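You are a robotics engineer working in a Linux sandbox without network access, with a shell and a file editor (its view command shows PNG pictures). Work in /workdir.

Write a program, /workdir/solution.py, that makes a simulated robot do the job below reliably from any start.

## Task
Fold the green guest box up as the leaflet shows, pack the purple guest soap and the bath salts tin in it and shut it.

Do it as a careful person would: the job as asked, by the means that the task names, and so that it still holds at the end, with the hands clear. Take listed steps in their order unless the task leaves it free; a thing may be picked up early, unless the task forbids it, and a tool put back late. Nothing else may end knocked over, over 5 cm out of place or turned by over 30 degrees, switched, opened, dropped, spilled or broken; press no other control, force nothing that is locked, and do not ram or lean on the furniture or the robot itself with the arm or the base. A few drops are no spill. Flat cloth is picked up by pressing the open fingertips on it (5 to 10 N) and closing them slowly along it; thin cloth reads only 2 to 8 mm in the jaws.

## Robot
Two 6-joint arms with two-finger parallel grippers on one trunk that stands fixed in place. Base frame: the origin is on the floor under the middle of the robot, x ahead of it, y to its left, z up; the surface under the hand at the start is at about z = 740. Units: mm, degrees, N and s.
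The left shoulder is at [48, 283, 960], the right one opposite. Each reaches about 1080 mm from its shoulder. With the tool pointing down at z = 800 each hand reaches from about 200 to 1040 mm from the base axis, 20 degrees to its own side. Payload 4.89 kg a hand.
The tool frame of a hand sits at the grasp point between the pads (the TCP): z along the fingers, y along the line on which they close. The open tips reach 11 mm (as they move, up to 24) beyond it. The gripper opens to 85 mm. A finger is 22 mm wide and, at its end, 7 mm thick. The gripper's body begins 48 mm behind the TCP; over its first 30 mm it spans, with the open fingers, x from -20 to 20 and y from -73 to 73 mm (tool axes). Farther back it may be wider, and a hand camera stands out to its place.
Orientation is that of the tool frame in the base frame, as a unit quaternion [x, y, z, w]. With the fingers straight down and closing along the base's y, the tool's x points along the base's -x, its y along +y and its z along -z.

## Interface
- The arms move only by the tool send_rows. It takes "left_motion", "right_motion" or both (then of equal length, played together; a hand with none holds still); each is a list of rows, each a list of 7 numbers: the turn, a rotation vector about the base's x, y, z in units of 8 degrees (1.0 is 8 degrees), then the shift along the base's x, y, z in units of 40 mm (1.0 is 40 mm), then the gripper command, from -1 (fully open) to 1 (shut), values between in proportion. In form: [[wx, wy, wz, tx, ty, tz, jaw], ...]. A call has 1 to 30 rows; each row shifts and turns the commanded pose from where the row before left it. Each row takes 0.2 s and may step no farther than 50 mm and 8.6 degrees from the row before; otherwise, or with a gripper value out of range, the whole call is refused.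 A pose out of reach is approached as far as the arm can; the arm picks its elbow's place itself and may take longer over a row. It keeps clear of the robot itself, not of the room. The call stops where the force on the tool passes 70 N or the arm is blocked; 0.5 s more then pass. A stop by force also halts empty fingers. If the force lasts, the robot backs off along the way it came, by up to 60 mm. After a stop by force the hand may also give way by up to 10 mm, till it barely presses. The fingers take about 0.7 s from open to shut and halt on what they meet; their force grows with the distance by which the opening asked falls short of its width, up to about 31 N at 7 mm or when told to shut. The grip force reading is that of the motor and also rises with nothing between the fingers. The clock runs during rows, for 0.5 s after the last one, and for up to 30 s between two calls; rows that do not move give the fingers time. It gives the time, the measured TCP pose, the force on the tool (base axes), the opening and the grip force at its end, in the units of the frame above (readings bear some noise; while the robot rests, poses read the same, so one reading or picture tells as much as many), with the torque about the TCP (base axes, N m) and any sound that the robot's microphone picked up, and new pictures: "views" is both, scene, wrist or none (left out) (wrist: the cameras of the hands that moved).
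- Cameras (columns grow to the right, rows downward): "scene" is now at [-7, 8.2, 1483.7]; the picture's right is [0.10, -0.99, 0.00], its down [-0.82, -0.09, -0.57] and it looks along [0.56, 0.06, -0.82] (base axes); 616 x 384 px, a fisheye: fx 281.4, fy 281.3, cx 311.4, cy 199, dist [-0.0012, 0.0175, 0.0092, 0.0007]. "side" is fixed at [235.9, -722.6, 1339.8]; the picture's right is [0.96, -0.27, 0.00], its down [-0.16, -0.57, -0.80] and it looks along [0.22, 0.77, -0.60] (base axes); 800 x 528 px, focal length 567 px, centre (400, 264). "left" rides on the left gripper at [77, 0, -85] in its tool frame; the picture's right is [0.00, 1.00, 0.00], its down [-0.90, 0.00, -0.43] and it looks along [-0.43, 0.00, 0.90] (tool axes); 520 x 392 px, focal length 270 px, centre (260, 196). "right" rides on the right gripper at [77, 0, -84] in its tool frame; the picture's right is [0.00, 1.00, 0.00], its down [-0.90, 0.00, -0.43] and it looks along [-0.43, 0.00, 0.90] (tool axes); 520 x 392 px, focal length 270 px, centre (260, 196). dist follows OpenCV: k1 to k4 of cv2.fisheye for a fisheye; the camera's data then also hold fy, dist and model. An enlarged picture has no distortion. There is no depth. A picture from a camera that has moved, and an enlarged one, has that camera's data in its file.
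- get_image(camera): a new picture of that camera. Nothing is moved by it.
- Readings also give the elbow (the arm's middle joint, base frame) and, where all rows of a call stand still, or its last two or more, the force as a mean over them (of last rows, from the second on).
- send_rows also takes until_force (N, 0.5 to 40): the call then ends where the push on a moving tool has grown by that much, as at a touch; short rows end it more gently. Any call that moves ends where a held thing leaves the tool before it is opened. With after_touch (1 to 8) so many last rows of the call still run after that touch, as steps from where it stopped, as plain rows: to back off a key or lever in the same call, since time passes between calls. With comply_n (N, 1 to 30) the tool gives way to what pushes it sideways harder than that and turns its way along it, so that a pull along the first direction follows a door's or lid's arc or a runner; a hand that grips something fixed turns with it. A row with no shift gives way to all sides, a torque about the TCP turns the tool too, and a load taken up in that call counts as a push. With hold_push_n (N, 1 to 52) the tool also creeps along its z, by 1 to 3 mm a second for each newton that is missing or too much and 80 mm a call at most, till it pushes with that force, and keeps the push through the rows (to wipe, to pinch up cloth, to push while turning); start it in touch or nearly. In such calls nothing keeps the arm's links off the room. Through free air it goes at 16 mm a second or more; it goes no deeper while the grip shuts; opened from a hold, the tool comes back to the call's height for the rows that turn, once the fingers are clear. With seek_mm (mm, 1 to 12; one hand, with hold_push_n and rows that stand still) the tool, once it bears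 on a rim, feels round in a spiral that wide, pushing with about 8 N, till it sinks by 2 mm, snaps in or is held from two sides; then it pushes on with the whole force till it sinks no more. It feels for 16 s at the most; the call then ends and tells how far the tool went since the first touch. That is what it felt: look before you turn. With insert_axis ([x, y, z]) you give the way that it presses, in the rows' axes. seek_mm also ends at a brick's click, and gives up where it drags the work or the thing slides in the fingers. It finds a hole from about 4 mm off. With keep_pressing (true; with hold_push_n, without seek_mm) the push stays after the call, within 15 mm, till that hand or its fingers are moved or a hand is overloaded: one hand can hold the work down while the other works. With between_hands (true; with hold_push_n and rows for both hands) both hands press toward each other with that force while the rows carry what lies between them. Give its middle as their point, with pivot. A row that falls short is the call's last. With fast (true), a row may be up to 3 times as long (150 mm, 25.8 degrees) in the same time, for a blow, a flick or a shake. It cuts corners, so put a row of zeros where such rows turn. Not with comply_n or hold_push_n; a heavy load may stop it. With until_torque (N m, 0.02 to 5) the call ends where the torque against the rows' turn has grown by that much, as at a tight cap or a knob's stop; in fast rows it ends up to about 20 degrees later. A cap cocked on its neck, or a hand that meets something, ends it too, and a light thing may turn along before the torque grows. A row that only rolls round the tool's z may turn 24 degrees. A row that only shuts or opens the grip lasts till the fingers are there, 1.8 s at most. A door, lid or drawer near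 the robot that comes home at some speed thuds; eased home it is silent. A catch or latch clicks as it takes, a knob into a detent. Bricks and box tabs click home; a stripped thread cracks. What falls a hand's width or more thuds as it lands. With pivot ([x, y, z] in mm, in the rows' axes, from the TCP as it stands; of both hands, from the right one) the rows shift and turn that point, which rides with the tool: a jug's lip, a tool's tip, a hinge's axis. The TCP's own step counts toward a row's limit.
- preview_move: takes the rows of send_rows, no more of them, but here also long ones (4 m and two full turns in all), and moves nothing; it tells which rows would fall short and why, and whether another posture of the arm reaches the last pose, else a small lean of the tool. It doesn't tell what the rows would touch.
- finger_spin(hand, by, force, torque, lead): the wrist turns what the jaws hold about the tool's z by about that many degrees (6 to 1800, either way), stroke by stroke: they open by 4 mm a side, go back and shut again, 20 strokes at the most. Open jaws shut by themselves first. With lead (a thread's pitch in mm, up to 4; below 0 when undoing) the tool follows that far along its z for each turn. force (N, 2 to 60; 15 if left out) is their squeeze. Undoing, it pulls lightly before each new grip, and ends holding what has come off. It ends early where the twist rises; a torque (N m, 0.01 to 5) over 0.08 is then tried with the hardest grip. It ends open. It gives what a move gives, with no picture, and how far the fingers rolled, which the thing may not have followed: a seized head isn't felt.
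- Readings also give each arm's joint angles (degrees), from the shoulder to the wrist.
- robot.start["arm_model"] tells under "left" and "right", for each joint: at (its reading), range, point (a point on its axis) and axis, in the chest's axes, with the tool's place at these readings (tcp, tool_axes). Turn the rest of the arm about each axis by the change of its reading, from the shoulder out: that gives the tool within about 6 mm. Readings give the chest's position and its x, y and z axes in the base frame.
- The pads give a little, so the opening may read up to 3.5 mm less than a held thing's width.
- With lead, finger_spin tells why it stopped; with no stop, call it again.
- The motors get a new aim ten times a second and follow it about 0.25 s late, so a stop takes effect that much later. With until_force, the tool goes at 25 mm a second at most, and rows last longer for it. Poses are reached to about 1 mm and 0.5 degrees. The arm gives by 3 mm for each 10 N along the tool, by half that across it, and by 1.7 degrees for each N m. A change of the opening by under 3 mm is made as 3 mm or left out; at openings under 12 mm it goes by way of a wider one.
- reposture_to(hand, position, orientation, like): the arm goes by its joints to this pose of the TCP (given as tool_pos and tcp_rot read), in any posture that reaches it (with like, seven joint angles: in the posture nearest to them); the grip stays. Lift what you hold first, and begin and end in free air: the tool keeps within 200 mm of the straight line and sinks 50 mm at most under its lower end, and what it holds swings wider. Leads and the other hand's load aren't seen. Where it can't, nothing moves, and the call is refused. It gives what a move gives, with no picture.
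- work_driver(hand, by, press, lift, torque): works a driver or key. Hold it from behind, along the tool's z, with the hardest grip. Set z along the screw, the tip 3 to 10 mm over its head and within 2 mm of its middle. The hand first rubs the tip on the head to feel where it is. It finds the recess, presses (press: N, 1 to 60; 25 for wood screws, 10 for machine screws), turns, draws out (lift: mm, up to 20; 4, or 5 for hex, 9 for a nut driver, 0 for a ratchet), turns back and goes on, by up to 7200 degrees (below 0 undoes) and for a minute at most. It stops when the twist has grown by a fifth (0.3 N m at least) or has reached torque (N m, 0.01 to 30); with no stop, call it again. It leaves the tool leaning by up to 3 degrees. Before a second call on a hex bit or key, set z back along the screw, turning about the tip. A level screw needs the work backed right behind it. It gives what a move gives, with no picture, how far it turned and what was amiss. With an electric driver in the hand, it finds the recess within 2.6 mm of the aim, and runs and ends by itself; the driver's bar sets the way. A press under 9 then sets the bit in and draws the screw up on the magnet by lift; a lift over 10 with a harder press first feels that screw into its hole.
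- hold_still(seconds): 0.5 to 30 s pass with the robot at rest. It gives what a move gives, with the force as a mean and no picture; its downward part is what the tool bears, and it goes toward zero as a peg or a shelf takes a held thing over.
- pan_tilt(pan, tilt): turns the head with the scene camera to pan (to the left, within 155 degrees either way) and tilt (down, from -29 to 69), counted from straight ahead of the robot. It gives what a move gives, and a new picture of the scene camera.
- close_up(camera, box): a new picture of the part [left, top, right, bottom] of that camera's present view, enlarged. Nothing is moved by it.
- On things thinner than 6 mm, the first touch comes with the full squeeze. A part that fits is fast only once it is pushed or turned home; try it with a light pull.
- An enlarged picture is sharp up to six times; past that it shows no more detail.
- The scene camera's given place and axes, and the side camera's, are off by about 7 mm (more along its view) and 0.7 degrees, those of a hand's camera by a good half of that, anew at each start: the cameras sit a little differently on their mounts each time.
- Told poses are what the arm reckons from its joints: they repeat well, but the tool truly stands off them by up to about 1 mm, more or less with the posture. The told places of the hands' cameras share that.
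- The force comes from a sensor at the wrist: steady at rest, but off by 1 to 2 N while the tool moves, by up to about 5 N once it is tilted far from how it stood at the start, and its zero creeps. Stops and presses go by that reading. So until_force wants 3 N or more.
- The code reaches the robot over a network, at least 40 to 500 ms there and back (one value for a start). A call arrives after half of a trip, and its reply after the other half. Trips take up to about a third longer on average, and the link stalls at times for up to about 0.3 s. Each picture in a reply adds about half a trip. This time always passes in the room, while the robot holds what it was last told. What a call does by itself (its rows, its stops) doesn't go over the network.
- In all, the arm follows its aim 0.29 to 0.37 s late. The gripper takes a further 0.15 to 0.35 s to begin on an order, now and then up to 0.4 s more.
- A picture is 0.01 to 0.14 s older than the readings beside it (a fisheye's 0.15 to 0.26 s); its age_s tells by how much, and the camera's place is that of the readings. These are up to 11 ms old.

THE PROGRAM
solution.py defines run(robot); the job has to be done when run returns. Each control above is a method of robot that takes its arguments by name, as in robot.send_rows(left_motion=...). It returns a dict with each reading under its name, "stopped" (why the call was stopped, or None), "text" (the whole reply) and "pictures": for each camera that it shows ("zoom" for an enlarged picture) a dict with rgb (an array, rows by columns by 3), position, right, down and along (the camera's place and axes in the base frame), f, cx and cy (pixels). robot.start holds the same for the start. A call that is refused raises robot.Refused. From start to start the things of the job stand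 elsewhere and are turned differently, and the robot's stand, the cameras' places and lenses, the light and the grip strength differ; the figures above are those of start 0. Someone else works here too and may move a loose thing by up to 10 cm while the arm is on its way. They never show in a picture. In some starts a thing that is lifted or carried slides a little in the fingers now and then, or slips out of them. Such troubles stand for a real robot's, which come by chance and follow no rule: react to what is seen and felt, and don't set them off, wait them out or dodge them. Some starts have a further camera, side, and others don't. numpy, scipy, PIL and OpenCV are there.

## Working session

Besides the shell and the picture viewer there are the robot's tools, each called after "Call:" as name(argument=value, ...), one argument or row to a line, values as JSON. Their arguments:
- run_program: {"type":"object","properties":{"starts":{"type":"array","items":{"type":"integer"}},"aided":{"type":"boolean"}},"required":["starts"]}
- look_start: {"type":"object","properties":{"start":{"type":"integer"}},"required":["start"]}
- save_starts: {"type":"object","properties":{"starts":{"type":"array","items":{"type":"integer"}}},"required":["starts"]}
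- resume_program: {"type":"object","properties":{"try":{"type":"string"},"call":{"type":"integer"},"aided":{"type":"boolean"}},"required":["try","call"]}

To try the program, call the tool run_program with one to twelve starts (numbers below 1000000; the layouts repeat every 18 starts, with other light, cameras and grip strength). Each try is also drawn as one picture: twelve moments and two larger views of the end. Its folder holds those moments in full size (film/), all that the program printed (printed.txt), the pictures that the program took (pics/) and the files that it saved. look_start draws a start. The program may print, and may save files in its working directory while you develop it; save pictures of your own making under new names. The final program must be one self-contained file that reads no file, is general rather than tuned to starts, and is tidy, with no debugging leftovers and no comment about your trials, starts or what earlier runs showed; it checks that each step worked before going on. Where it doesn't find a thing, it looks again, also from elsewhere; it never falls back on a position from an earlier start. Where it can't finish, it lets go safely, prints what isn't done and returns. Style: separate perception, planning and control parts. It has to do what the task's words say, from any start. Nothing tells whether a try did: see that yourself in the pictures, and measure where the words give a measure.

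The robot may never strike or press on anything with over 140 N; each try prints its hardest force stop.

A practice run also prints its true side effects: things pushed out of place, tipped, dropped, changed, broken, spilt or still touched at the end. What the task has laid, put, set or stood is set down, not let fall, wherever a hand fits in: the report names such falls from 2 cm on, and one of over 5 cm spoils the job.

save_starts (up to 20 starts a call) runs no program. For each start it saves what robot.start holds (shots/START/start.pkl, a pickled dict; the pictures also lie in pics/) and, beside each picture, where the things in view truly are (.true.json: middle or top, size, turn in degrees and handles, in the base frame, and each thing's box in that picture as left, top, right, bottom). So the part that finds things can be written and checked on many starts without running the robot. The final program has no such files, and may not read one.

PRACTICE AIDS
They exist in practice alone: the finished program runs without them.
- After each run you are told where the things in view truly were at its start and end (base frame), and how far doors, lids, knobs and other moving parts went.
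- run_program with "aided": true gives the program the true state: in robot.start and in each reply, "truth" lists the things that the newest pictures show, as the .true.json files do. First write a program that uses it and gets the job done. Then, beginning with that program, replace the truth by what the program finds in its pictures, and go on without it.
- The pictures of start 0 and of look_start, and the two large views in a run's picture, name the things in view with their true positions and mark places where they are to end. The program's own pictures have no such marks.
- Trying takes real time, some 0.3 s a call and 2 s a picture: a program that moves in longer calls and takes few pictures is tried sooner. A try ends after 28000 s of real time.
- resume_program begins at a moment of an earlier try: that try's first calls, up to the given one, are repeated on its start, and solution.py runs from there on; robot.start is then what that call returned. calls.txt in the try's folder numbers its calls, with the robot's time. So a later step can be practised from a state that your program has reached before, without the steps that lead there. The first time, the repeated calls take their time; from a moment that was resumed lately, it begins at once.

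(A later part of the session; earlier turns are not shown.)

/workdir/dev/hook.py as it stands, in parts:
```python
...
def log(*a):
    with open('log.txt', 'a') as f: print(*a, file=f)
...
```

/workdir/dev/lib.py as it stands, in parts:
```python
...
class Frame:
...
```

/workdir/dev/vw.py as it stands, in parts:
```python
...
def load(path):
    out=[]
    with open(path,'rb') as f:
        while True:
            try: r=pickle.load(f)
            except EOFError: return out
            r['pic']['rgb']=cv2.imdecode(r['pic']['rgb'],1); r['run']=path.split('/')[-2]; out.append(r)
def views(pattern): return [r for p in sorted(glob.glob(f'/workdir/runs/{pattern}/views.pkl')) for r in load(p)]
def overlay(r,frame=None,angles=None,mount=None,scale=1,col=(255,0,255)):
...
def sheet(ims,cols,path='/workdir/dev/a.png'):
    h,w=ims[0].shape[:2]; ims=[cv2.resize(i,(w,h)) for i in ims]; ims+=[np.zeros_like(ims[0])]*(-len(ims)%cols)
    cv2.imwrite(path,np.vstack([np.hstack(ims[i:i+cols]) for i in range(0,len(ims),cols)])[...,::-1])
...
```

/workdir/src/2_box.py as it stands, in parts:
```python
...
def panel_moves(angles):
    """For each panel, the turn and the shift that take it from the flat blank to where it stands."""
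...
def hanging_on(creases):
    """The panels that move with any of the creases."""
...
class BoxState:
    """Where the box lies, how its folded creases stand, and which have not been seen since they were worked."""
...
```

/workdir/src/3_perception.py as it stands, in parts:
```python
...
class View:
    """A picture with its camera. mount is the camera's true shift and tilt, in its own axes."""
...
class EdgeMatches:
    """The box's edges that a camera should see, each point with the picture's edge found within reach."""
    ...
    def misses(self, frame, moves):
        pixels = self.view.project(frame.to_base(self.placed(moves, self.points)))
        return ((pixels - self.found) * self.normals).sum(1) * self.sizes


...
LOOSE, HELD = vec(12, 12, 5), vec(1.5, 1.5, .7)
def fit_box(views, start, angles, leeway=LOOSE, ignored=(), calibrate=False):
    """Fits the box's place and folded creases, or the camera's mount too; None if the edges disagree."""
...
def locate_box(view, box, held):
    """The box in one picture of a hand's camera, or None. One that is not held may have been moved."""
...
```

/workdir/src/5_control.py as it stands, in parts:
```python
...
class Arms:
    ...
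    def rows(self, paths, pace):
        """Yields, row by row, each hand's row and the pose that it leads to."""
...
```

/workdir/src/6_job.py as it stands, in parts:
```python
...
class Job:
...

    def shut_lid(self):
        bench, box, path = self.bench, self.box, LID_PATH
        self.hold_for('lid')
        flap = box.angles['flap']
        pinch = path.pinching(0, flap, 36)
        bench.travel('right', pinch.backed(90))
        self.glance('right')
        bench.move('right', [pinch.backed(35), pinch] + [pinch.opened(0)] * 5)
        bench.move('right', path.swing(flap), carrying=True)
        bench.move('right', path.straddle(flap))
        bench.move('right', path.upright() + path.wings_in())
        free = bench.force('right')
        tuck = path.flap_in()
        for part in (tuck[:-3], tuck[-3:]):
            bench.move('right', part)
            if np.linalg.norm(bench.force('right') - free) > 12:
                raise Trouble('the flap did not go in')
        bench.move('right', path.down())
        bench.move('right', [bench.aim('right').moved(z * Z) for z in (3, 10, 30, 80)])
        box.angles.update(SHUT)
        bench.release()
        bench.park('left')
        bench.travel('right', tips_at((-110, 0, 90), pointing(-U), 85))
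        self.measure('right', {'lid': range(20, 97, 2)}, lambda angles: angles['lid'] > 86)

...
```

```bash
cd /workdir; for r in 032_start3 033_start2 033_start6 033_start10; do echo "=== $r"; sed -n '/== shut_lid/,$p' runs/$r/log.txt | awk '{print} /!!/{exit}' | sed -E 's/ (FFE|NFE|FS|NS|IW|WT)=[0-9]+//g; s/ FW=(89|90)//; s/shut_lid //; s/(left|right)_mean[^|]*//' | cut -c1-170; done
```

```text
=== 032_start3
#196 ==  t395
  #197 hold_for t399 L(48.4 64.9 123.7) e(0.5 -0.1 0.1) F(-0 -2 2) w31.7 
#198 LOC err(-1.6 -2.4 -0.1) truemoved(0.8 1.0 0.1) FBE=78 FW=95 NBE=80 0.4s
  #199 press t401 L(48.4 65.1 65.7) e(0.5 0.0 0.1) F(0 -2 2) w31.7 T0.05 
  #200 press t403 L(48.7 64.3 54.6) e(0.8 -0.5 8.7) F(-1 -0 22) w32.8 T0.03 
  #201 t405 R(-50.0 -303.5 88.3) e(0.0 0.0 0.5) F(-0 0 -0) w36.1 
#202 LOC err(-0.8 -2.7 0.0) truemoved(1.5 2.3 -0.1) FBE=78 F=49 NBE=80 NW=95 0.3s
  #203 t409 R(-50.0 -245.0 18.4) e(-0.1 0.9 1.3) F(-2 3 6) w2.0  | FBE=78 FW=95 F=49 NW=95 (0.8 2.8 0.0)
  #205 t411 R(-50.1 -245.1 18.3) e(-0.2 0.8 1.2) F(-2 4 6) w2.0  | FBE=78 FW=95 F=49 NW=95 (0.8 2.8 0.0)
  #207 t413 R(-50.1 -227.1 87.6) e(-0.2 0.4 -0.4) F(1 2 -2) w2.0  | FBE=78 FW=95 F=43 L=10 NW=95 (0.8 2.6 0.1) TILT2
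  #209 t415 R(-50.3 -179.9 148.0) e(-0.3 0.1 0.3) F(1 1 -2) w2.0  | FBE=79 FW=95 F=31 L=36 NW=95 (0.8 1.1 0.1) TILT5
  #211 t417 R(-50.2 -112.3 184.1) e(-0.2 0.0 0.4) F(1 -1 -1) w2.0  | FBE=80 FW=95 F=17 L=63 NW=95 (0.9 -2.6 -0.1) TILT10
  #213 t419 R(-50.3 -77.6 190.8) e(-0.4 -0.2 0.4) F(1 -1 1) w2.0  | FBE=80 F=9 L=76 NBE=81 NW=95 (0.9 -6.2 -0.2) TILT14
  #215 t421 R(-49.7 -151.2 168.3) e(0 -0.3 0.7) F(-0 -0 1) w2.0  | FBE=80 FW=95 F=20 L=62 NW=95 (1.4 -8.8 -0.1) TILT8
  #217 t423 R(-49.9 -193.3 134.9) e(0.0 0.0 0.0) F(1 0 -1) w2.0 stopped in row 3 (left hand): the held thing left the tool; the commanded pose is now the measured one sto
#218 !! Trouble stopped in row 3 (left hand): the held thing left the tool; the commanded pose is now the measured one 
=== 033_start2
#208 ==  t378
  #209 hold_for t382 L(48.5 64.8 123.3) e(0.3 -0.2 -0.3) F(-0 1 1) w31.7 
#210 LOC err(0.0 -1.4 -0.2) truemoved(0.0 1.0 0) FBE=81 FW=96 NBE=83 0.3s
  #211 press t384 L(47.4 65.1 66.2) e(-0.5 0.1 0.6) F(1 0 2) w31.7 T0.07 
  #212 press t385 L(47.9 64.7 53.9) e(0 -0.2 8.0) F(-1 1 23) w33.5 T0.20 
  #213 t388 R(-50.9 -302.4 88.5) e(-0.8 0.3 0.2) F(-1 -1 2) w35.9 
#214 LOC err(1.6 -2.1 -0.3) truemoved(-0.1 1.5 0.1) FBE=81 F=50 NBE=83 NW=95 0.3s
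  #215 t391 R(-49.4 -245.0 17.7) e(0.7 0.8 0.6) F(-1 2 5) w2.1  | FBE=81 FW=96 F=50 NW=95 (-1.4 2.0 0.2)
  #217 t393 R(-49.3 -245.0 17.7) e(0.7 0.8 0.6) F(-1 2 4) w2.1  | FBE=81 FW=96 F=50 NW=95 (-1.4 2.0 0.2)
  #219 t394 R(-49.7 -227.6 87.7) e(0.4 -0.3 -0.3) F(1 1 0) w2.1  | FBE=81 FW=96 F=44 L=9 NW=95 (-1.4 1.8 0.1) TILT2
  #221 t396 R(-49.2 -180.2 147.3) e(0.8 -0.2 -0.4) F(-1 -0 -1) w2.1  | FBE=82 FW=96 F=33 L=30 NW=95 (-1.5 1.6 0.4) TILT3
  #223 t398 R(-49.8 -112.8 184.0) e(0.2 -0.7 0.4) F(0 -0 -1) w2.1  | FBE=85 FW=95 F=21 L=46 NW=95 (-0.9 0.5 0.0) TILT6
  #225 t400 R(-49.4 -77.8 190.5) e(0.5 -0.5 0.2) F(1 1 -1) w2.1  | FBE=87 FW=95 F=19 L=40 NW=95 (-0.8 2.2 0.2) TILT4
  #227 t402 R(-49.0 -151.4 168.4) e(0.9 -0.5 0.7) F(1 -0 0) w2.1  | FBE=85 FW=95 F=28 L=34 NW=95 (-0.8 -0.2 0.2) TILT3
  #229 t404 R(-48.9 -209.5 119.0) e(0.9 -0.7 1.2) F(-1 -0 1) w2.1  | FBE=85 FW=95 F=37 L=22 NW=95 (-0.8 -0.8 0.3) TILT2
  #231 t405 R(-49.0 -219.9 103.2) e(0.8 -0.3 1.2) F(1 -0 1) w2.1  | FBE=85 FW=95 F=39 L=19 NW=95 (-0.7 -0.7 0.1) TILT1
  #234 t408 R(-50.1 -219.6 102.1) e(0 0 0.1) F(-0 -0 1) w85.0  | FBE=84 FW=95 F=40 L=19 NW=95 (-0.7 -0.7 0.1)
  #236 t410 R(-50.4 -186.7 82.7) e(-0.4 -0.1 -0.2) F(-1 -1 2) w85.0  | BW=14 FW=95 F=40 L=19 NBE=84 NW=95 (-0.8 -1.0 0.1)
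  #238 t412 R(-50.3 -127.4 151.2) e(-0.2 0.3 -0.1) F(-2 -1 2) w85.0  | FBE=85 FW=95 F=40 L=34 NBE=85 NW=95 (-0.8 -0.9 0.2)
  #240 t413 R(-50.6 -28.8 168.6) e(-0.5 -0.2 0.5) F(-1 -2 3) w85.0  | FBE=88 FW=95 F=40 L=51 NBE=88 NW=95 (-0.8 -0.9 0.2)
  #242 t416 R(-51.1 20.1 149.8) e(-1.1 -2.9 4.0) F(-9 -11 14) w81.1  | FW=95 F=47 L=54 NBE=103 NW=95 (-0.8 -0.8 -4.8) TILT12
  #244 t417 R(-51.1 29.8 142.6) e(-1.1 -2.9 6.3) F(-7 -15 20) w79.3  | FW=95 F=57 L=53 NBE=114 NW=95 (-1.7 -0.8 -5.6) TILT15
  #246 t420 R(-50.6 20.7 124.1) e(-0.6 -0.3 0.5) F(-1 -3 5) w71.2  | FW=96 F=97 L=52 NBE=125 NW=96 (-3.0 -2.3 -6.6) TILT14
  #248 t422 R(-50.2 13.9 97.3) e(-0.2 -0.4 2.9) F(-1 -4 9) w72.3  | BW=72 F=113 L=53 NBE=128 NW=106 (-3.0 -2.3 -6.8) TILT12
  #250 t423 R(-49.4 15.6 95.2) e(0.5 0.1 7.3) F(-2 -6 19) w72.0  | FW=113 F=113 L=54 NBE=130 NW=114 (-3.1 -2.5 -6.9) TILT12
  #253 t426 R(-50.6 20.2 71.6) e(-0.6 0.3 0.8) F(-0 1 3) w60.3  | FW=167 F=83 L=87 NBE=102 NW=167 (-3.4 -7.2 -4.9)
#254 !! Trouble the flap did not go in 
=== 033_start6
#283 ==  t510
  #284 hold_for t514 L(47.5 64.5 124.4) e(-0.6 -0.4 0.7) F(-2 -1 -0) w32.4 
#285 LOC err(-0.2 -1.4 0.2) truemoved(1.7 0.8 -0.5) FBE=80 FW=95 NBE=85 0.2s
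  #286 press t516 L(48.1 65.2 65.1) e(0.1 0.2 -0.6) F(-2 -2 -0) w32.4 T-0.32 
  #287 press t518 L(48.7 64.4 54.4) e(0.8 -0.5 8.5) F(-5 -0 21) w33.6 T-0.03 
  #288 t520 R(-50.2 -303.1 88.8) e(-0.3 -0.2 0.5) F(-1 -0 -0) w36.1 
#289 LOC err(0.7 1.5 -0.1) truemoved(0.3 1.3 -0.1) FBE=80 F=50 NBE=85 NW=95 0.2s
  #290 t523 R(-50.2 -246.4 17.1) e(-0.1 -0.4 0.1) F(-1 -2 0) w2.1  | FBE=80 FW=95 F=51 NW=95 (-0.6 -1.5 0.1)
  #292 t525 R(-50.3 -246.4 17.1) e(-0.2 -0.4 0.1) F(-1 -2 0) w2.1  | FBE=80 FW=95 F=51 NW=95 (-0.4 -1.5 0.0)
  #294 t527 R(-50.6 -226.7 87.4) e(-0.4 0.6 -0.6) F(-0 -1 -1) w2.1  | FBE=80 FW=95 F=42 L=11 NW=95 (-0.5 -1.0 -0.3) TILT1
  #296 t529 R(-50.6 -179.1 146.9) e(-0.5 0.6 -0.8) F(-1 0 -2) w2.1  | FBE=81 FW=95 F=30 L=34 NW=95 (-0.4 -1.3 0.1) TILT4
  #298 t530 R(-50.5 -111.9 183.4) e(-0.5 0.2 -0.2) F(-1 -0 -1) w2.1  | FBE=83 F=17 L=56 NW=95 (0.3 -4.1 -0.1) TILT8
  #300 t532 R(-49.9 -76.3 190.5) e(0.1 1.0 0.3) F(0 0 0) w2.1  | FBE=86 F=11 L=56 NW=95 (0.2 -5.6 0) TILT9
  #302 t534 R(-50.1 -149.8 168.0) e(-0.3 0.9 0.4) F(-0 0 0) w2.1  | FBE=84 F=21 L=46 NW=95 (0.2 -7.5 -0.1) TILT5
  #304 t536 R(-49.3 -208.3 118.7) e(0.0 0.0 0.0) F(0 -0 -0) w2.1 stopped in row 4 (left hand): the held thing left the tool; the commanded pose is now the measured one st
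#305 !! Trouble stopped in row 4 (left hand): the held thing left the tool; the commanded pose is now the measured one 
=== 033_start10
#211 ==  t364
  #212 hold_for t368 L(48.3 65.2 124.1) e(0.1 0.2 0.5) F(1 1 0) w31.7 
#213 LOC err(0.2 1.1 0.1) truemoved(0.1 -2.2 -0.2) FBE=85 FW=95 NBE=84 0.3s
  #214 press t370 L(48.2 65.1 65.3) e(0.4 0.1 -0.3) F(1 1 -1) w31.7 T0.11 
  #215 press t371 L(48.8 65.1 54.4) e(0.9 0.3 8.6) F(-2 2 24) w32.7 T0.40 
  #216 t373 R(-50.3 -300.6 90.0) e(-0.3 0.2 0.1) F(3 0 2) w36.0 
#217 LOC err(0.6 -0.4 0.1) truemoved(-0.1 -1.2 -0.2) FBE=85 F=51 NBE=84 NW=95 0.2s
  #218 t376 R(-50.3 -245.4 18.0) e(-0.4 0.2 0.7) F(3 1 2) w2.0  | FBE=85 FW=95 F=52 NW=95 (-0.7 0.5 -0.1)
  #220 t378 R(-50.3 -245.4 18.0) e(-0.4 0.2 0.7) F(3 0 1) w2.0  | FBE=85 FW=95 F=52 NW=95 (-0.7 0.5 0)
  #222 t379 R(-49.9 -227.3 87.8) e(0.2 -0.5 -0.4) F(3 2 -0) w2.0  | FBE=86 FW=95 F=44 L=10 NW=95 (-0.6 0.8 0.1) TILT2
  #224 t381 R(-49.9 -179.6 148.0) e(0.1 -0.2 0.3) F(1 -1 -0) w2.0  | FBE=87 FW=95 F=38 L=11 NW=95 (-0.6 2.3 0.2) TILT1
  #226 t382 R(-50.3 -112.1 183.3) e(-0.2 -0.4 -0.2) F(-2 -1 -1) w2.0  | FBE=89 FW=95 F=32 L=10 NW=95 (-0.6 5.1 0) TILT1
  #228 t384 R(-50.1 -77.3 190.1) e(-0.1 -0.4 0) F(2 0 -2) w2.0  | FBE=89 FW=95 F=30 L=7 NW=95 (-0.5 7.1 0.1)
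  #230 t386 R(-49.6 -150.6 167.6) e(0.3 -0.4 0.0) F(1 1 -1) w2.0  | FBE=88 FW=95 F=37 L=4 NW=95 (-0.5 3.4 0.3)
  #232 t387 R(-49.5 -208.2 118.0) e(0.3 0.0 0.1) F(1 -0 1) w2.0  | FBE=87 FW=95 F=44 NW=95 (-0.6 8.2 0.2)
  #234 t389 R(-49.6 -219.8 101.5) e(0.2 -0.7 -0.6) F(1 1 0) w2.0  | FBE=87 FW=95 F=46 NW=95 (-0.6 5.4 0.2)
  #236 t390 R(-50.4 -219.9 102.2) e(-0.4 -0.7 0.1) F(1 -0 1) w85.0  | FBE=87 FW=95 F=46 NW=95 (-0.6 5.4 0.1)
  #238 t393 R(-49.8 -187.5 83.1) e(0.2 -1.0 0.2) F(3 0 2) w85.0  | BW=28 FBE=87 FW=95 F=46 NW=95 (-0.6 -0.5 0.1)
  #240 t394 R(-50.1 -128.7 151.4) e(-0.1 -1.0 0.0) F(3 1 1) w85.0  | FBE=88 FW=95 F=46 L=2 NBE=87 NW=95 (-0.6 -0.5 0.1)
  #242 t396 R(-50.5 -29.7 167.6) e(-0.5 -1.1 -0.5) F(2 -0 1) w85.0  | FBE=90 FW=95 F=46 L=7 NBE=89 NW=95 (-0.6 -0.5 0.1)
  #244 t398 R(-50.3 21.2 146.6) e(-0.3 -1.0 -0.4) F(2 -1 2) w85.0  | FBE=90 FW=95 F=46 L=36 NW=95 (-0.6 -0.5 0.2)
  #246 t398 R(-50.2 30.1 138.1) e(-0.2 -1.5 -0.1) F(2 -1 2) w85.0  | FBE=90 FW=95 F=46 L=43 NW=95 (-0.6 -0.5 0.2)
  #248 t400 R(-49.9 21.2 120.1) e(0.0 -0.8 -0.1) F(2 0 2) w57.1  | FW=95 F=63 L=45 NBE=90 NW=95 (-0.6 -0.5 0.2)
  #250 t402 R(-49.9 13.5 91.0) e(0.1 -0.8 0.3) F(0 2 2) w57.8  | FW=95 F=100 L=62 NBE=89 NW=95 (-0.6 -0.5 0.2)
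  #252 t403 R(-50.2 14.3 84.4) e(-0.2 -1.0 0.1) F(-0 1 2) w57.8  | FW=95 F=104 L=65 NBE=89 NW=95 (-0.6 -0.5 0.2)
  #254 t404 R(-49.9 19.1 70.5) e(0.1 -0.7 0.1) F(-0 2 3) w58.1  | FW=95 F=104 L=75 NBE=89 NW=95 (-0.6 -0.5 0.2)
  #256 t406 R(-49.7 38.6 71.6) e(0.2 -1.8 0.2) F(-0 -1 2) w85.0  | FW=95 F=99 L=75 NBE=90 NW=95 (-0.6 -0.5 0.2)
  #258 t407 R(-50.0 45.1 53.9) e(0 -1.2 0) F(1 -1 2) w85.0  | FW=95 F=88 L=92 NBE=90 NW=95 (-0.6 -0.5 0.2)
  #260 t409 R(-50.0 45.3 133.5) e(0 -1.1 -0.3) F(-0 1 0) w84.8  | FBE=90 FW=95 F=88 L=92 NW=95 (-0.6 -0.5 0.2)
  #262 lift_off t410 L(47.3 67.1 99.2) e(0 0.1 -0.8) F(1 1 -0) w36.3 
  #263 park t413 L(59.8 329.5 249.3) e(0.3 0.8 -0.7) F(1 -1 -0) w0.0 
  #264 t414 R(-109.6 -1.0 89.4) e(0.3 -1.0 -0.5) F(-1 1 1) w84.8 
#265 LOC err(1.1 1.7 -0.1) truemoved(-0.6 -0.6 0.2) BW=90 FBE=90 F=88 L=92 NBE=90 NW=95 0.2s
#265 RANGE lid 87 true 92.2 1.3s
  #266 park t420 R(18.0 -551.6 249.5) e(-0.1 -0.5 -0.5) F(-0 -1 1) w0.0 
```

```bash
cd /workdir; cp -r src /tmp/src_033; cat dev/vw.py; cat dev/dry2.py | head -80; python3 - <<'E'
import sys; sys.path.insert(0,'dev')
import pickle
for r in ('033_start10','033_start14','032_start3','033_start2','033_start6'):
    f=open(f'runs/{r}/views.pkl','rb'); L=[]
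    while True:
        try: L.append(pickle.load(f))
        except EOFError: break
    print(r,[(v['n'],v['cam'][0],round(v['true_angles'].get('back wall',-1)),round(v['true_angles'].get('lid',-1))) for v in L if v['step'].startswith('shut_lid') and v['cam']!='scene'])
E
```

```text
"""helpers for offline work on views.pkl"""
import glob,pickle,sys,time,numpy as np
for f in sorted(glob.glob('/workdir/src/[1234]_*.py')): exec(open(f).read())
np.set_printoptions(precision=1,suppress=True,linewidth=220)
def load(path):
    out=[]
    with open(path,'rb') as f:
        while True:
            try: r=pickle.load(f)
            except EOFError: return out
            r['pic']['rgb']=cv2.imdecode(r['pic']['rgb'],1); r['run']=path.split('/')[-2]; out.append(r)
def views(pattern): return [r for p in sorted(glob.glob(f'/workdir/runs/{pattern}/views.pkl')) for r in load(p)]
def overlay(r,frame=None,angles=None,mount=None,scale=1,col=(255,0,255)):
    v=View(r['pic'],r['mount'] if mount is None else mount); im=cv2.resize(r['pic']['rgb'],None,fx=scale,fy=scale,interpolation=cv2.INTER_CUBIC)
    frame=frame or (r['true'] is not None and Frame(*r['true']))
    if frame and col:
        for p in box_shape(r['true_angles'] if angles is None else angles).values():
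            px=(v.project(frame.to_base(p))+.5)*scale-.5
            cv2.polylines(im,[np.round(np.clip(px,-5e3,5e3)*16).astype(np.int32)],True,col,1,cv2.LINE_AA,4)
    cv2.putText(im,f"{r['run'][4:]} #{r['n']} {r['cam']} {r['step']}",(4,14),0,.5,(255,255,0),1)
    return im
def sheet(ims,cols,path='/workdir/dev/a.png'):
    h,w=ims[0].shape[:2]; ims=[cv2.resize(i,(w,h)) for i in ims]; ims+=[np.zeros_like(ims[0])]*(-len(ims)%cols)
    cv2.imwrite(path,np.vstack([np.hstack(ims[i:i+cols]) for i in range(0,len(ims),cols)])[...,::-1])
def matches_img(r,frame,angles,mount,scale=2,reach=2.5):
    v=View(r['pic'],mount); m=EdgeMatches(v,frame,angles,reach); im=overlay(r,scale=scale,col=None)
    e=m.misses(frame,panel_moves(angles))
    for p,ee,w in zip(m.found,e,m.weights): cv2.circle(im,tuple(np.round((p+.5)*scale-.5).astype(int)),2,(255,0,0) if abs(ee)>1.3 else (0,255,255) if w==1 else (255,255,0),-1)
    cv2.putText(im,f'{len(e)}/{len(m.expected)}',(4,34),0,.5,(255,255,0),1)
    return im
"""dry run of src/ with a kinematic mock and stubbed perception"""
import sys,json,glob,os,inspect,numpy as np
sys.path.insert(0,'/workdir/dev'); from dry import Mock
np.set_printoptions(precision=0,suppress=True,linewidth=200)
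P=json.load(open('/workdir/dev/poses.json'))
def one(n):
    m=Mock(n); g={}; exec(''.join(open(f).read() for f in sorted(glob.glob('/workdir/src/[1-6]_*.py'))),g)
    Frame,Bench,Job,vec=g['Frame'],g['Bench'],g['Job'],g['vec']; th={t['name']:t for t in m.start['truth']}
    S={'F':Frame(*P[n]),'drags':[],'n':0,'step':{}, 'put':set()}
    m.Refused=type('Refused',(Exception,),{}); m.pan_tilt=lambda **k:m.start
    Bench.view=lambda s,h:None
    rf,ff=g['rough_frame'],g['fit_box']; seen=lambda:g['Sighting'](S['F'],{},np.zeros(6),True)
    g['rough_frame']=lambda v,*a: rf(v,*a) if v else S['F']
    g['fit_box']=lambda vs,*a,**k: ff(vs,*a,**k) if vs[0] else seen()
    g['locate_box']=lambda *a:seen(); g['crease_angles']=lambda v,b,r:{k:b.angles[k] for k in r}; g['Arms'].torque=lambda s,h:np.zeros(3)
    def item(v,it,c,fl,r):
        if it in S['put']: return Frame(*S['F'].to_base(g['BERTHS'][it])[:2],S['F'].place[2])
        t=th['purple guest soap' if it is g['SOAP'] else 'bath salts tin']; return Frame(*t['centre'][:2],t['yaw'])
    g['find_item']=item
    def force(s,h):
        f=inspect.currentframe().f_back; k=f.f_code.co_name
        if k in('press','draw_sides'): return vec(0,0,2*f.f_locals.get('depth',6) if 'free' in f.f_locals else 0)
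        if k=='lift_edge': return 8*f.f_locals['fold'].out
        if k=='seat_tabs' and f.f_locals.get('palm')==36: s.arms.clicks+=2
        return vec(0,0,0)
    Bench.force=force
    pick,drag,att=Bench.pick,Bench.drag,Job.attempt; Bench.holds=lambda s,it:True
    def pick2(s,it,*a): pick(s,it,*a); S['put'].add(it)
    def drag2(s,h,goal): S['drags'].append(f"{S['cur']}:{goal.place-S['F'].place}"); drag(s,h,goal); S['F']=goal
    def att2(s,a):
        S['cur']=str(getattr(a,'args',[''])[0])[:16] if hasattr(a,'args') else a.__name__; n0=m.n; a()
        for i in range(n0,m.n+1): S['step'][i]=S['cur']
    Bench.pick,Bench.drag,Job.attempt=pick2,drag2,att2; g['print']=lambda *a:None
    g['run'](m)
    print(n,np.array(P[n]),f't={m.t:.0f}',*[f'{k} {r[1]:.0f} {S["step"].get(r[2])}/{r[3]};' for k in('joint','arms','leaflet','table') for r in [min(x for x in m.rep if x[0]==k)]],*S['drags'])
    if os.environ.get('V'):
        for k,lim in(('arms',25),('joint',8),('leaflet',30),('table',15)):
            calls=sorted({x[2] for x in m.rep if x[0]==k and x[1]<lim})
            if calls: print('  ',k,*[f'#{c}{S["step"].get(c)}:{r[1]:.0f}({r[3]})' for c in calls for r in [min(x for x in m.rep if x[0]==k and x[2]==c)]])
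for n in ([int(a) for a in sys.argv[1:]] or range(18)): one(n)
033_start10 [(213, 'l', 0, 0), (217, 'r', 0, 0), (265, 'r', 90, 92)]
033_start14 [(215, 'l', 0, 0), (219, 'r', 0, 0), (267, 'r', 90, 92)]
032_start3 [(198, 'l', 0, 0), (202, 'r', 0, 0), (224, 'l', 0, 33), (226, 'l', 0, 33), (228, 'l', 0, 33), (232, 'r', 0, 33), (280, 'r', 0, 40), (282, 'r', 0, 40), (284, 'r', 0, 40), (286, 'r', 0, 40)]
033_start2 [(210, 'l', 0, 0), (214, 'r', 0, 0), (260, 'l', 37, 43), (262, 'l', 37, 43), (264, 'l', 37, 43), (266, 'l', 37, 43)]
033_start6 [(285, 'l', 0, 0), (289, 'r', 0, 0), (311, 'l', 11, 24), (313, 'l', 11, 24), (315, 'l', 11, 24), (317, 'l', 11, 24)]
```

```bash
cd /workdir; cat > /tmp/t.py <<'E'
exec(open('/workdir/dev/vw.py').read())
R=[r for r in views('03[23]_*') if r['step'].startswith('shut_lid') and r['cam']!='scene']
pick=[('033_start10',265),('033_start14',267),('033_start2',262),('033_start2',264),('033_start6',313),('032_start3',224)]
ims=[]
for run,n in pick:
    r=[x for x in R if x['run']==run and x['n']==n][0]
    ims.append(overlay(r,frame=Frame(*(r['true'] if r['true'] is not None else r['prior'])),col=(255,0,255) if n not in(265,267) else None))
sheet(ims,3)
E
python3 /tmp/t.py
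```

```text
(no output)
```

View /workdir/dev/a.png

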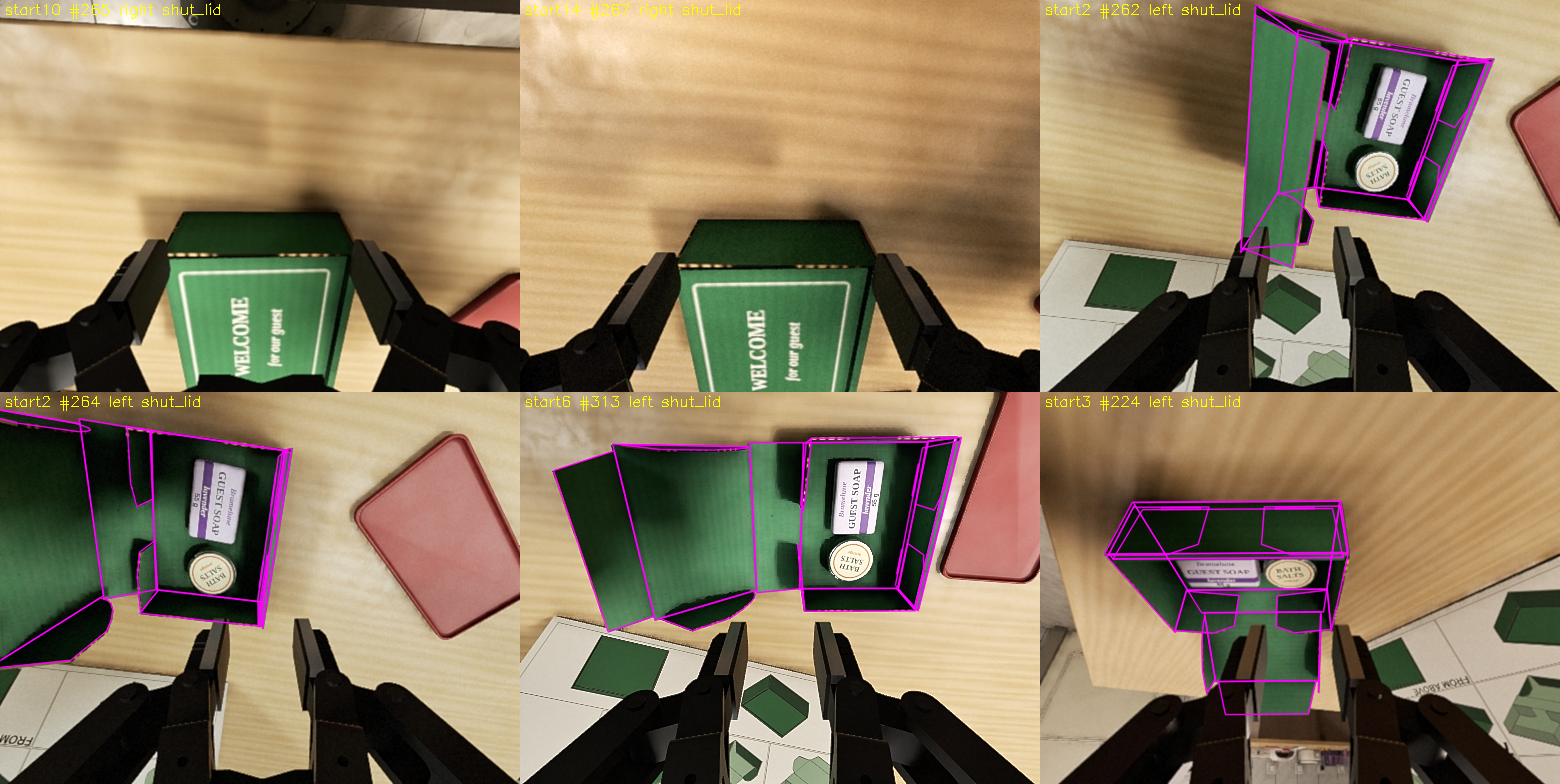

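```bash
cd /workdir; cat dev/tc.py; cat dev/ed.py; cat > /tmp/t.py <<'E'
exec(open('/workdir/dev/vw.py').read())
def ca(view, box, ranges, reach, total):
    panels = hanging_on(ranges)
    best, found = -1e9, None
    for values in product(*ranges.values()):
        angles = {**box.angles, **dict(zip(ranges, values))}
        match = EdgeMatches(view, box.frame, angles, reach)
        close = np.exp(-(match.misses(box.frame, panel_moves(angles)) / (.75*reach)) ** 2)
        own = 1.5 * close[np.isin(match.names, panels)].sum() - .5 * np.isin(match.expected, panels).sum()
        score = 1.5*close.sum()-.5*len(match.expected) if total else own
        if score > best and own>4: best, found, o = score, angles, own
    seen = found and fit_box([view], box.frame, found, HELD)
    return found and ([round(float((seen.angles if seen else found)[name])) for name in ranges], bool(seen), round(o))
R=[r for r in views('03[23]_*') if r['step'].startswith('shut_lid') and r['cam']!='scene']
from multiprocessing import Pool
def one(i):
    r=R[i]; box=BoxState(Frame(*(r['true'] if r['true'] is not None else r['prior']))); box.angles=dict(r['angles']); v=View(r['pic'],r['mount'])
    t=time.process_time(); rg={'back wall':range(0,93,6),'lid':range(0,97,6)}
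    out=[ca(v,box,rg,6,k) for k in (0,1)]
    return r['run'],r['n'],[round(r['true_angles'].get(k,-1)) for k in ('back wall','lid','flap')],out,round((time.process_time()-t)/2,1)
with Pool(8) as p:
    for x in p.map(one,range(len(R))): print(*x)
E
OMP_NUM_THREADS=1 python3 /tmp/t.py; nproc
```

```text
exec(open('/workdir/dev/vw.py').read())
import re
rng=np.random.default_rng(0)
for run in sorted(glob.glob('/workdir/runs/'+sys.argv[1])):
    R=[r for r in load(run+'/views.pkl') if r['cam']!='scene' and r['true'] is not None]; cal={}
    for h in HANDS:
        recs=[r for r in R if r['cam']==h][:3]; s=fit_box([View(r['pic']) for r in recs],Frame(*recs[0]['true']+[4,-4,1]),{},calibrate=True)
        cal[h]=s.mount,s.frame.place-recs[0]['true']
    byn={r['n']:r for r in R}; out=[]
    for n,name in re.findall(r'#(\d+) RANGE ([a-z ]+) [\(\d]',open(run+'/log.txt').read())[:9]:
        r=byn[int(n)]; m,off=cal[r['cam']]; v=View(r['pic'],m)
        box=BoxState(Frame(*r['true']+off*[1,1,0]+rng.normal(0,1,3)*[.6,.6,.2])); box.angles={k:a+rng.normal(0,1.5) for k,a in r['true_angles'].items() if abs(a)>3}
        out.append(f"{''.join(w[0] for w in name.split())}:{(crease_angles(v,box,{name:range(0,112,3)}) or {name:-1})[name]:.0f}/{r['true_angles'][name]:.0f}")
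    print(run[-11:],*out)
def edit(path, pairs):
    path='/workdir/src/'+path; s=open(path).read()
    for a,b in pairs:
        if isinstance(a,tuple):
            i=s.index(a[0]); j=s.index(a[1],i) if a[1] else len(s); s=s[:i]+b+s[j:]
        else:
            assert s.count(a)==1,(path,a,s.count(a)); s=s.replace(a,b)
    open(path,'w').write(s)
032_start3 198 [0, 0, 49] [([-1, 1], True, 50), ([-1, 1], True, 50)] 6.3
032_start3 202 [0, 0, 49] [([0, -1], True, 115), ([0, -1], True, 115)] 6.4
032_start3 224 [0, 33, 32] [([3, 28], True, 57), ([3, 28], True, 57)] 6.3
032_start3 226 [0, 33, 32] [([9, 18], True, 71), ([9, 18], True, 71)] 6.3
032_start3 228 [0, 33, 32] [([-1, 35], True, 30), ([-1, 35], True, 30)] 6.3
032_start3 232 [0, 33, 32] [([90, 90], False, 38), ([0, 30], True, 33)] 6.4
032_start3 280 [0, 40, 60] [([0, 40], True, 41), ([0, 40], True, 41)] 6.5
032_start3 282 [0, 40, 60] [([0, 41], True, 26), ([0, 41], True, 26)] 6.3
032_start3 284 [0, 40, 38] [([0, 40], True, 54), ([0, 40], True, 54)] 6.4
032_start3 286 [0, 40, 38] [([90, 72], False, 30), ([0, 41], True, 23)] 6.4
033_start10 213 [0, 0, 51] [([-1, 0], True, 54), ([-1, 0], True, 54)] 6.3
033_start10 217 [0, 0, 51] [([-1, 0], True, 121), ([-1, 0], True, 121)] 6.4
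033_start10 265 [90, 92, 88] [([90, 79], True, 45), ([91, 28], True, 36)] 6.4
033_start14 215 [0, 0, 50] [([-1, 1], True, 52), ([-1, 1], True, 52)] 6.5
033_start14 219 [0, 0, 50] [([-1, 1], True, 110), ([-1, 1], True, 110)] 6.3
033_start14 267 [90, 92, 88] [([72, 90], False, 42), ([91, 30], True, 40)] 6.5
033_start2 210 [0, 0, 50] [([-1, 1], True, 50), ([-1, 1], True, 50)] 6.5
033_start2 214 [0, 0, 50] [([-1, 0], True, 98), ([-1, 0], True, 98)] 6.5
033_start2 260 [37, 43, 63] [([30, 54], True, 29), ([30, 54], True, 29)] 6.4
033_start2 262 [37, 43, 63] [([90, 84], False, 48), ([38, 40], True, 46)] 6.5
033_start2 264 [37, 43, 63] [([37, 42], True, 47), ([37, 42], True, 47)] 6.5
033_start2 266 [37, 43, 63] [([32, 50], True, 43), ([32, 50], True, 43)] 6.5
033_start6 285 [0, 0, 50] [([0, 1], True, 52), ([0, 1], True, 52)] 6.5
033_start6 289 [0, 0, 50] [([-1, 3], True, 125), ([-1, 3], True, 125)] 6.4
033_start6 311 [11, 24, 34] [([17, 14], True, 65), ([1, 42], True, 64)] 6.4
033_start6 313 [11, 24, 34] [([21, 8], True, 57), ([21, 8], True, 57)] 6.3
033_start6 315 [11, 24, 34] [([11, 25], True, 31), ([11, 25], True, 31)] 6.4
033_start6 317 [11, 24, 34] [([15, 21], True, 32), ([15, 21], True, 32)] 6.2
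2
```

```bash
cd /workdir; cat > /tmp/t.py <<'E'
exec(open('/workdir/dev/vw.py').read())
import re
def ca(view, box, ranges, reach):
    panels = hanging_on(ranges); rows=[]
    for values in product(*ranges.values()):
        angles = {**box.angles, **dict(zip(ranges, values))}
        match = EdgeMatches(view, box.frame, angles, reach)
        close = np.exp(-(match.misses(box.frame, panel_moves(angles)) / (.75*reach)) ** 2)
        own = 1.5 * close[np.isin(match.names, panels)].sum() - .5 * np.isin(match.expected, panels).sum()
        rows.append((own,1.5*close.sum()-.5*len(match.expected),angles))
    out=[]
    for k in (0,1):
        b=max(rows,key=lambda x:x[k]); found=b[2] if b[0]>4 else None
        seen = found and fit_box([view], box.frame, found, HELD)
        out.append(found and [round(float((seen.angles if seen else found)[name])) for name in ranges])
    return out
J=[]
for run in sorted(glob.glob('/workdir/runs/03[13]_*')):
    byn={r['n']:r for r in load(run+'/views.pkl') if r['cam']!='scene'}
    for n,name in re.findall(r'#(\d+) RANGE ([a-z ]+) [\(\d-]',open(run+'/log.txt').read()):
        if int(n) in byn and name!='front wall': J.append((byn[int(n)],name))
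def one(i):
    r,name=J[i]; box=BoxState(Frame(*r['prior'])); box.angles=dict(r['angles']); box.unsure=r['unsure']
    pic=dict(r['pic']); pic['position']=pic['position']+r['offset']; v=View(pic,r['mount'])
    s=locate_box(v,box,r['held'])
    if s: box.frame=s.frame
    o=ca(v,box,{name:range(0,112,3)},2); return name,r['true_angles'][name],o
from multiprocessing import Pool
import collections
D=collections.defaultdict(list)
with Pool(2) as p:
    for name,t,o in p.map(one,range(len(J))): D[name].append([x[0]-t if x else np.nan for x in o])
for k,v in D.items(): v=np.array(v); print(k,'own',np.round(v[:,0]),'total',np.round(v[:,1]))
E
OMP_NUM_THREADS=1 python3 /tmp/t.py | tr -d '.'
```

```text
near side own [-0 -0  2  1  0  1 -0 -1 -0] total [-0 -0  2  1  0  1 -0 -1 -0]
far side own [ 0 -0 -0  1  0 -0  1 -0  0] total [ 0 -0 -0  1  0 -0  1 -0  0]
near back ear own [-0 -0 -1  0 -1 -1 -0 -1 -1] total [-0 -0 -1  0 -1 -1 -0 -1 -1]
far back ear own [-1 -1 -2 -1 -0 -1 -1 -0 -1] total [-1 -1 -2 -1 -0 -1 -1 -0 -1]
near front ear own [0 1 1 0 1 1 1 0 0] total [0 1 1 0 1 1 1 0 0]
far front ear own [ 0 -1  0  0  0  1  1  0  0] total [ 0 -1  0  0  0  1  1  0  0]
inner wall own [1 2 1 1 2 1 1 2 1] total [1 2 1 1 2 1 1 2 1]
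near wing own [2 2 2 2 2 2 2 2 2] total [-40 -39   2 -38 -38 -38 -42 -40 -38]
far wing own [nan nan  0 nan nan  0 nan nan  1 nan nan  0 nan nan  1 nan  1 nan  0 nan  0 nan  1] total [nan nan  0 nan nan  0 nan nan  1 nan nan  0 nan nan  1 nan  1 nan  0 nan  0 nan  1]
flap own [2 1 2 1 2 2 2 1 0] total [2 1 2 1 2 2 2 1 0]
lid own [-5 -5] total [12 11]
```

```bash
cd /workdir; python3 - <<'E'
s=open('/tmp/t.py').read()
s=s.replace("rows.append((own,1.5*close.sum()-.5*len(match.expected),angles))","rows.append((own,own-match.against,angles))")
s=s[:s.index('J=[]')]+'''
R=[r for r in views('03[23]_*') if r['step'].startswith('shut_lid') and r['cam']!='scene' and r['true_angles']['lid']>5]
def one(i):
    r=R[i]; box=BoxState(Frame(*(r['true'] if r['true'] is not None else r['prior']))); box.angles=dict(r['angles']); v=View(r['pic'],r['mount'])
    rg={'back wall':range(0,93,6),'lid':range(0,97,6)}
    return r['run'],r['n'],[round(r['true_angles'].get(k,-1)) for k in ('back wall','lid','flap')],ca(v,box,rg,6)[1],ca(v,box,rg,4)[1]
from multiprocessing import Pool
with Pool(2) as p:
    for x in p.map(one,range(len(R))): print(*x)
'''+s[s.index('J=[]'):]
open('/tmp/t2.py','w').write(s)
E
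OMP_NUM_THREADS=1 python3 /tmp/t2.py | tr -d '.' | sed 's/own.*total//'
```

```text
032_start3 224 [0, 33, 32] [3, 28] [3, 28]
032_start3 226 [0, 33, 32] [9, 18] [9, 18]
032_start3 228 [0, 33, 32] [-1, 35] [-1, 35]
032_start3 232 [0, 33, 32] [0, 30] [0, 30]
032_start3 280 [0, 40, 60] [0, 40] [0, 40]
032_start3 282 [0, 40, 60] [0, 41] [0, 41]
032_start3 284 [0, 40, 38] [0, 40] [0, 40]
032_start3 286 [0, 40, 38] [-1, 98] [-1, 98]
033_start10 265 [90, 92, 88] [90, 79] [90, 79]
033_start14 267 [90, 92, 88] [91, 36] [91, 36]
033_start2 260 [37, 43, 63] [30, 54] [30, 54]
033_start2 262 [37, 43, 63] [38, 40] [38, 40]
033_start2 264 [37, 43, 63] [36, 43] [37, 42]
033_start2 266 [37, 43, 63] [32, 50] [32, 50]
033_start6 311 [11, 24, 34] [1, 42] [1, 42]
033_start6 313 [11, 24, 34] [21, 8] [16, 16]
033_start6 315 [11, 24, 34] [11, 25] [11, 25]
033_start6 317 [11, 24, 34] [12, 35] [12, 35]
near side  [-0 -0  2  1  0  1 -0 -1 -0]
far side  [ 0 -0 -0  1  0 -0  1 -0  0]
near back ear  [-0 -0 -1  0 -1 -1 -0 -1 -1]
far back ear  [-1 -1 -2 -1 -0 -1 -1 -0 -1]
near front ear  [0 1 1 0 1 1 1 0 0]
far front ear  [ 0 -1  0  0  0  1  1  0  0]
inner wall  [1 2 1 1 2 1 1 2 1]
near wing  [2 2 2 2 2 2 2 2 2]
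far wing  [nan nan  0 nan nan  0 nan nan  1 nan nan  0 nan nan  1 nan  1 nan  0 nan  0 nan  1]
flap  [2 1 2 1 2 2 2 1 0]
lid  [-5 -5]
```

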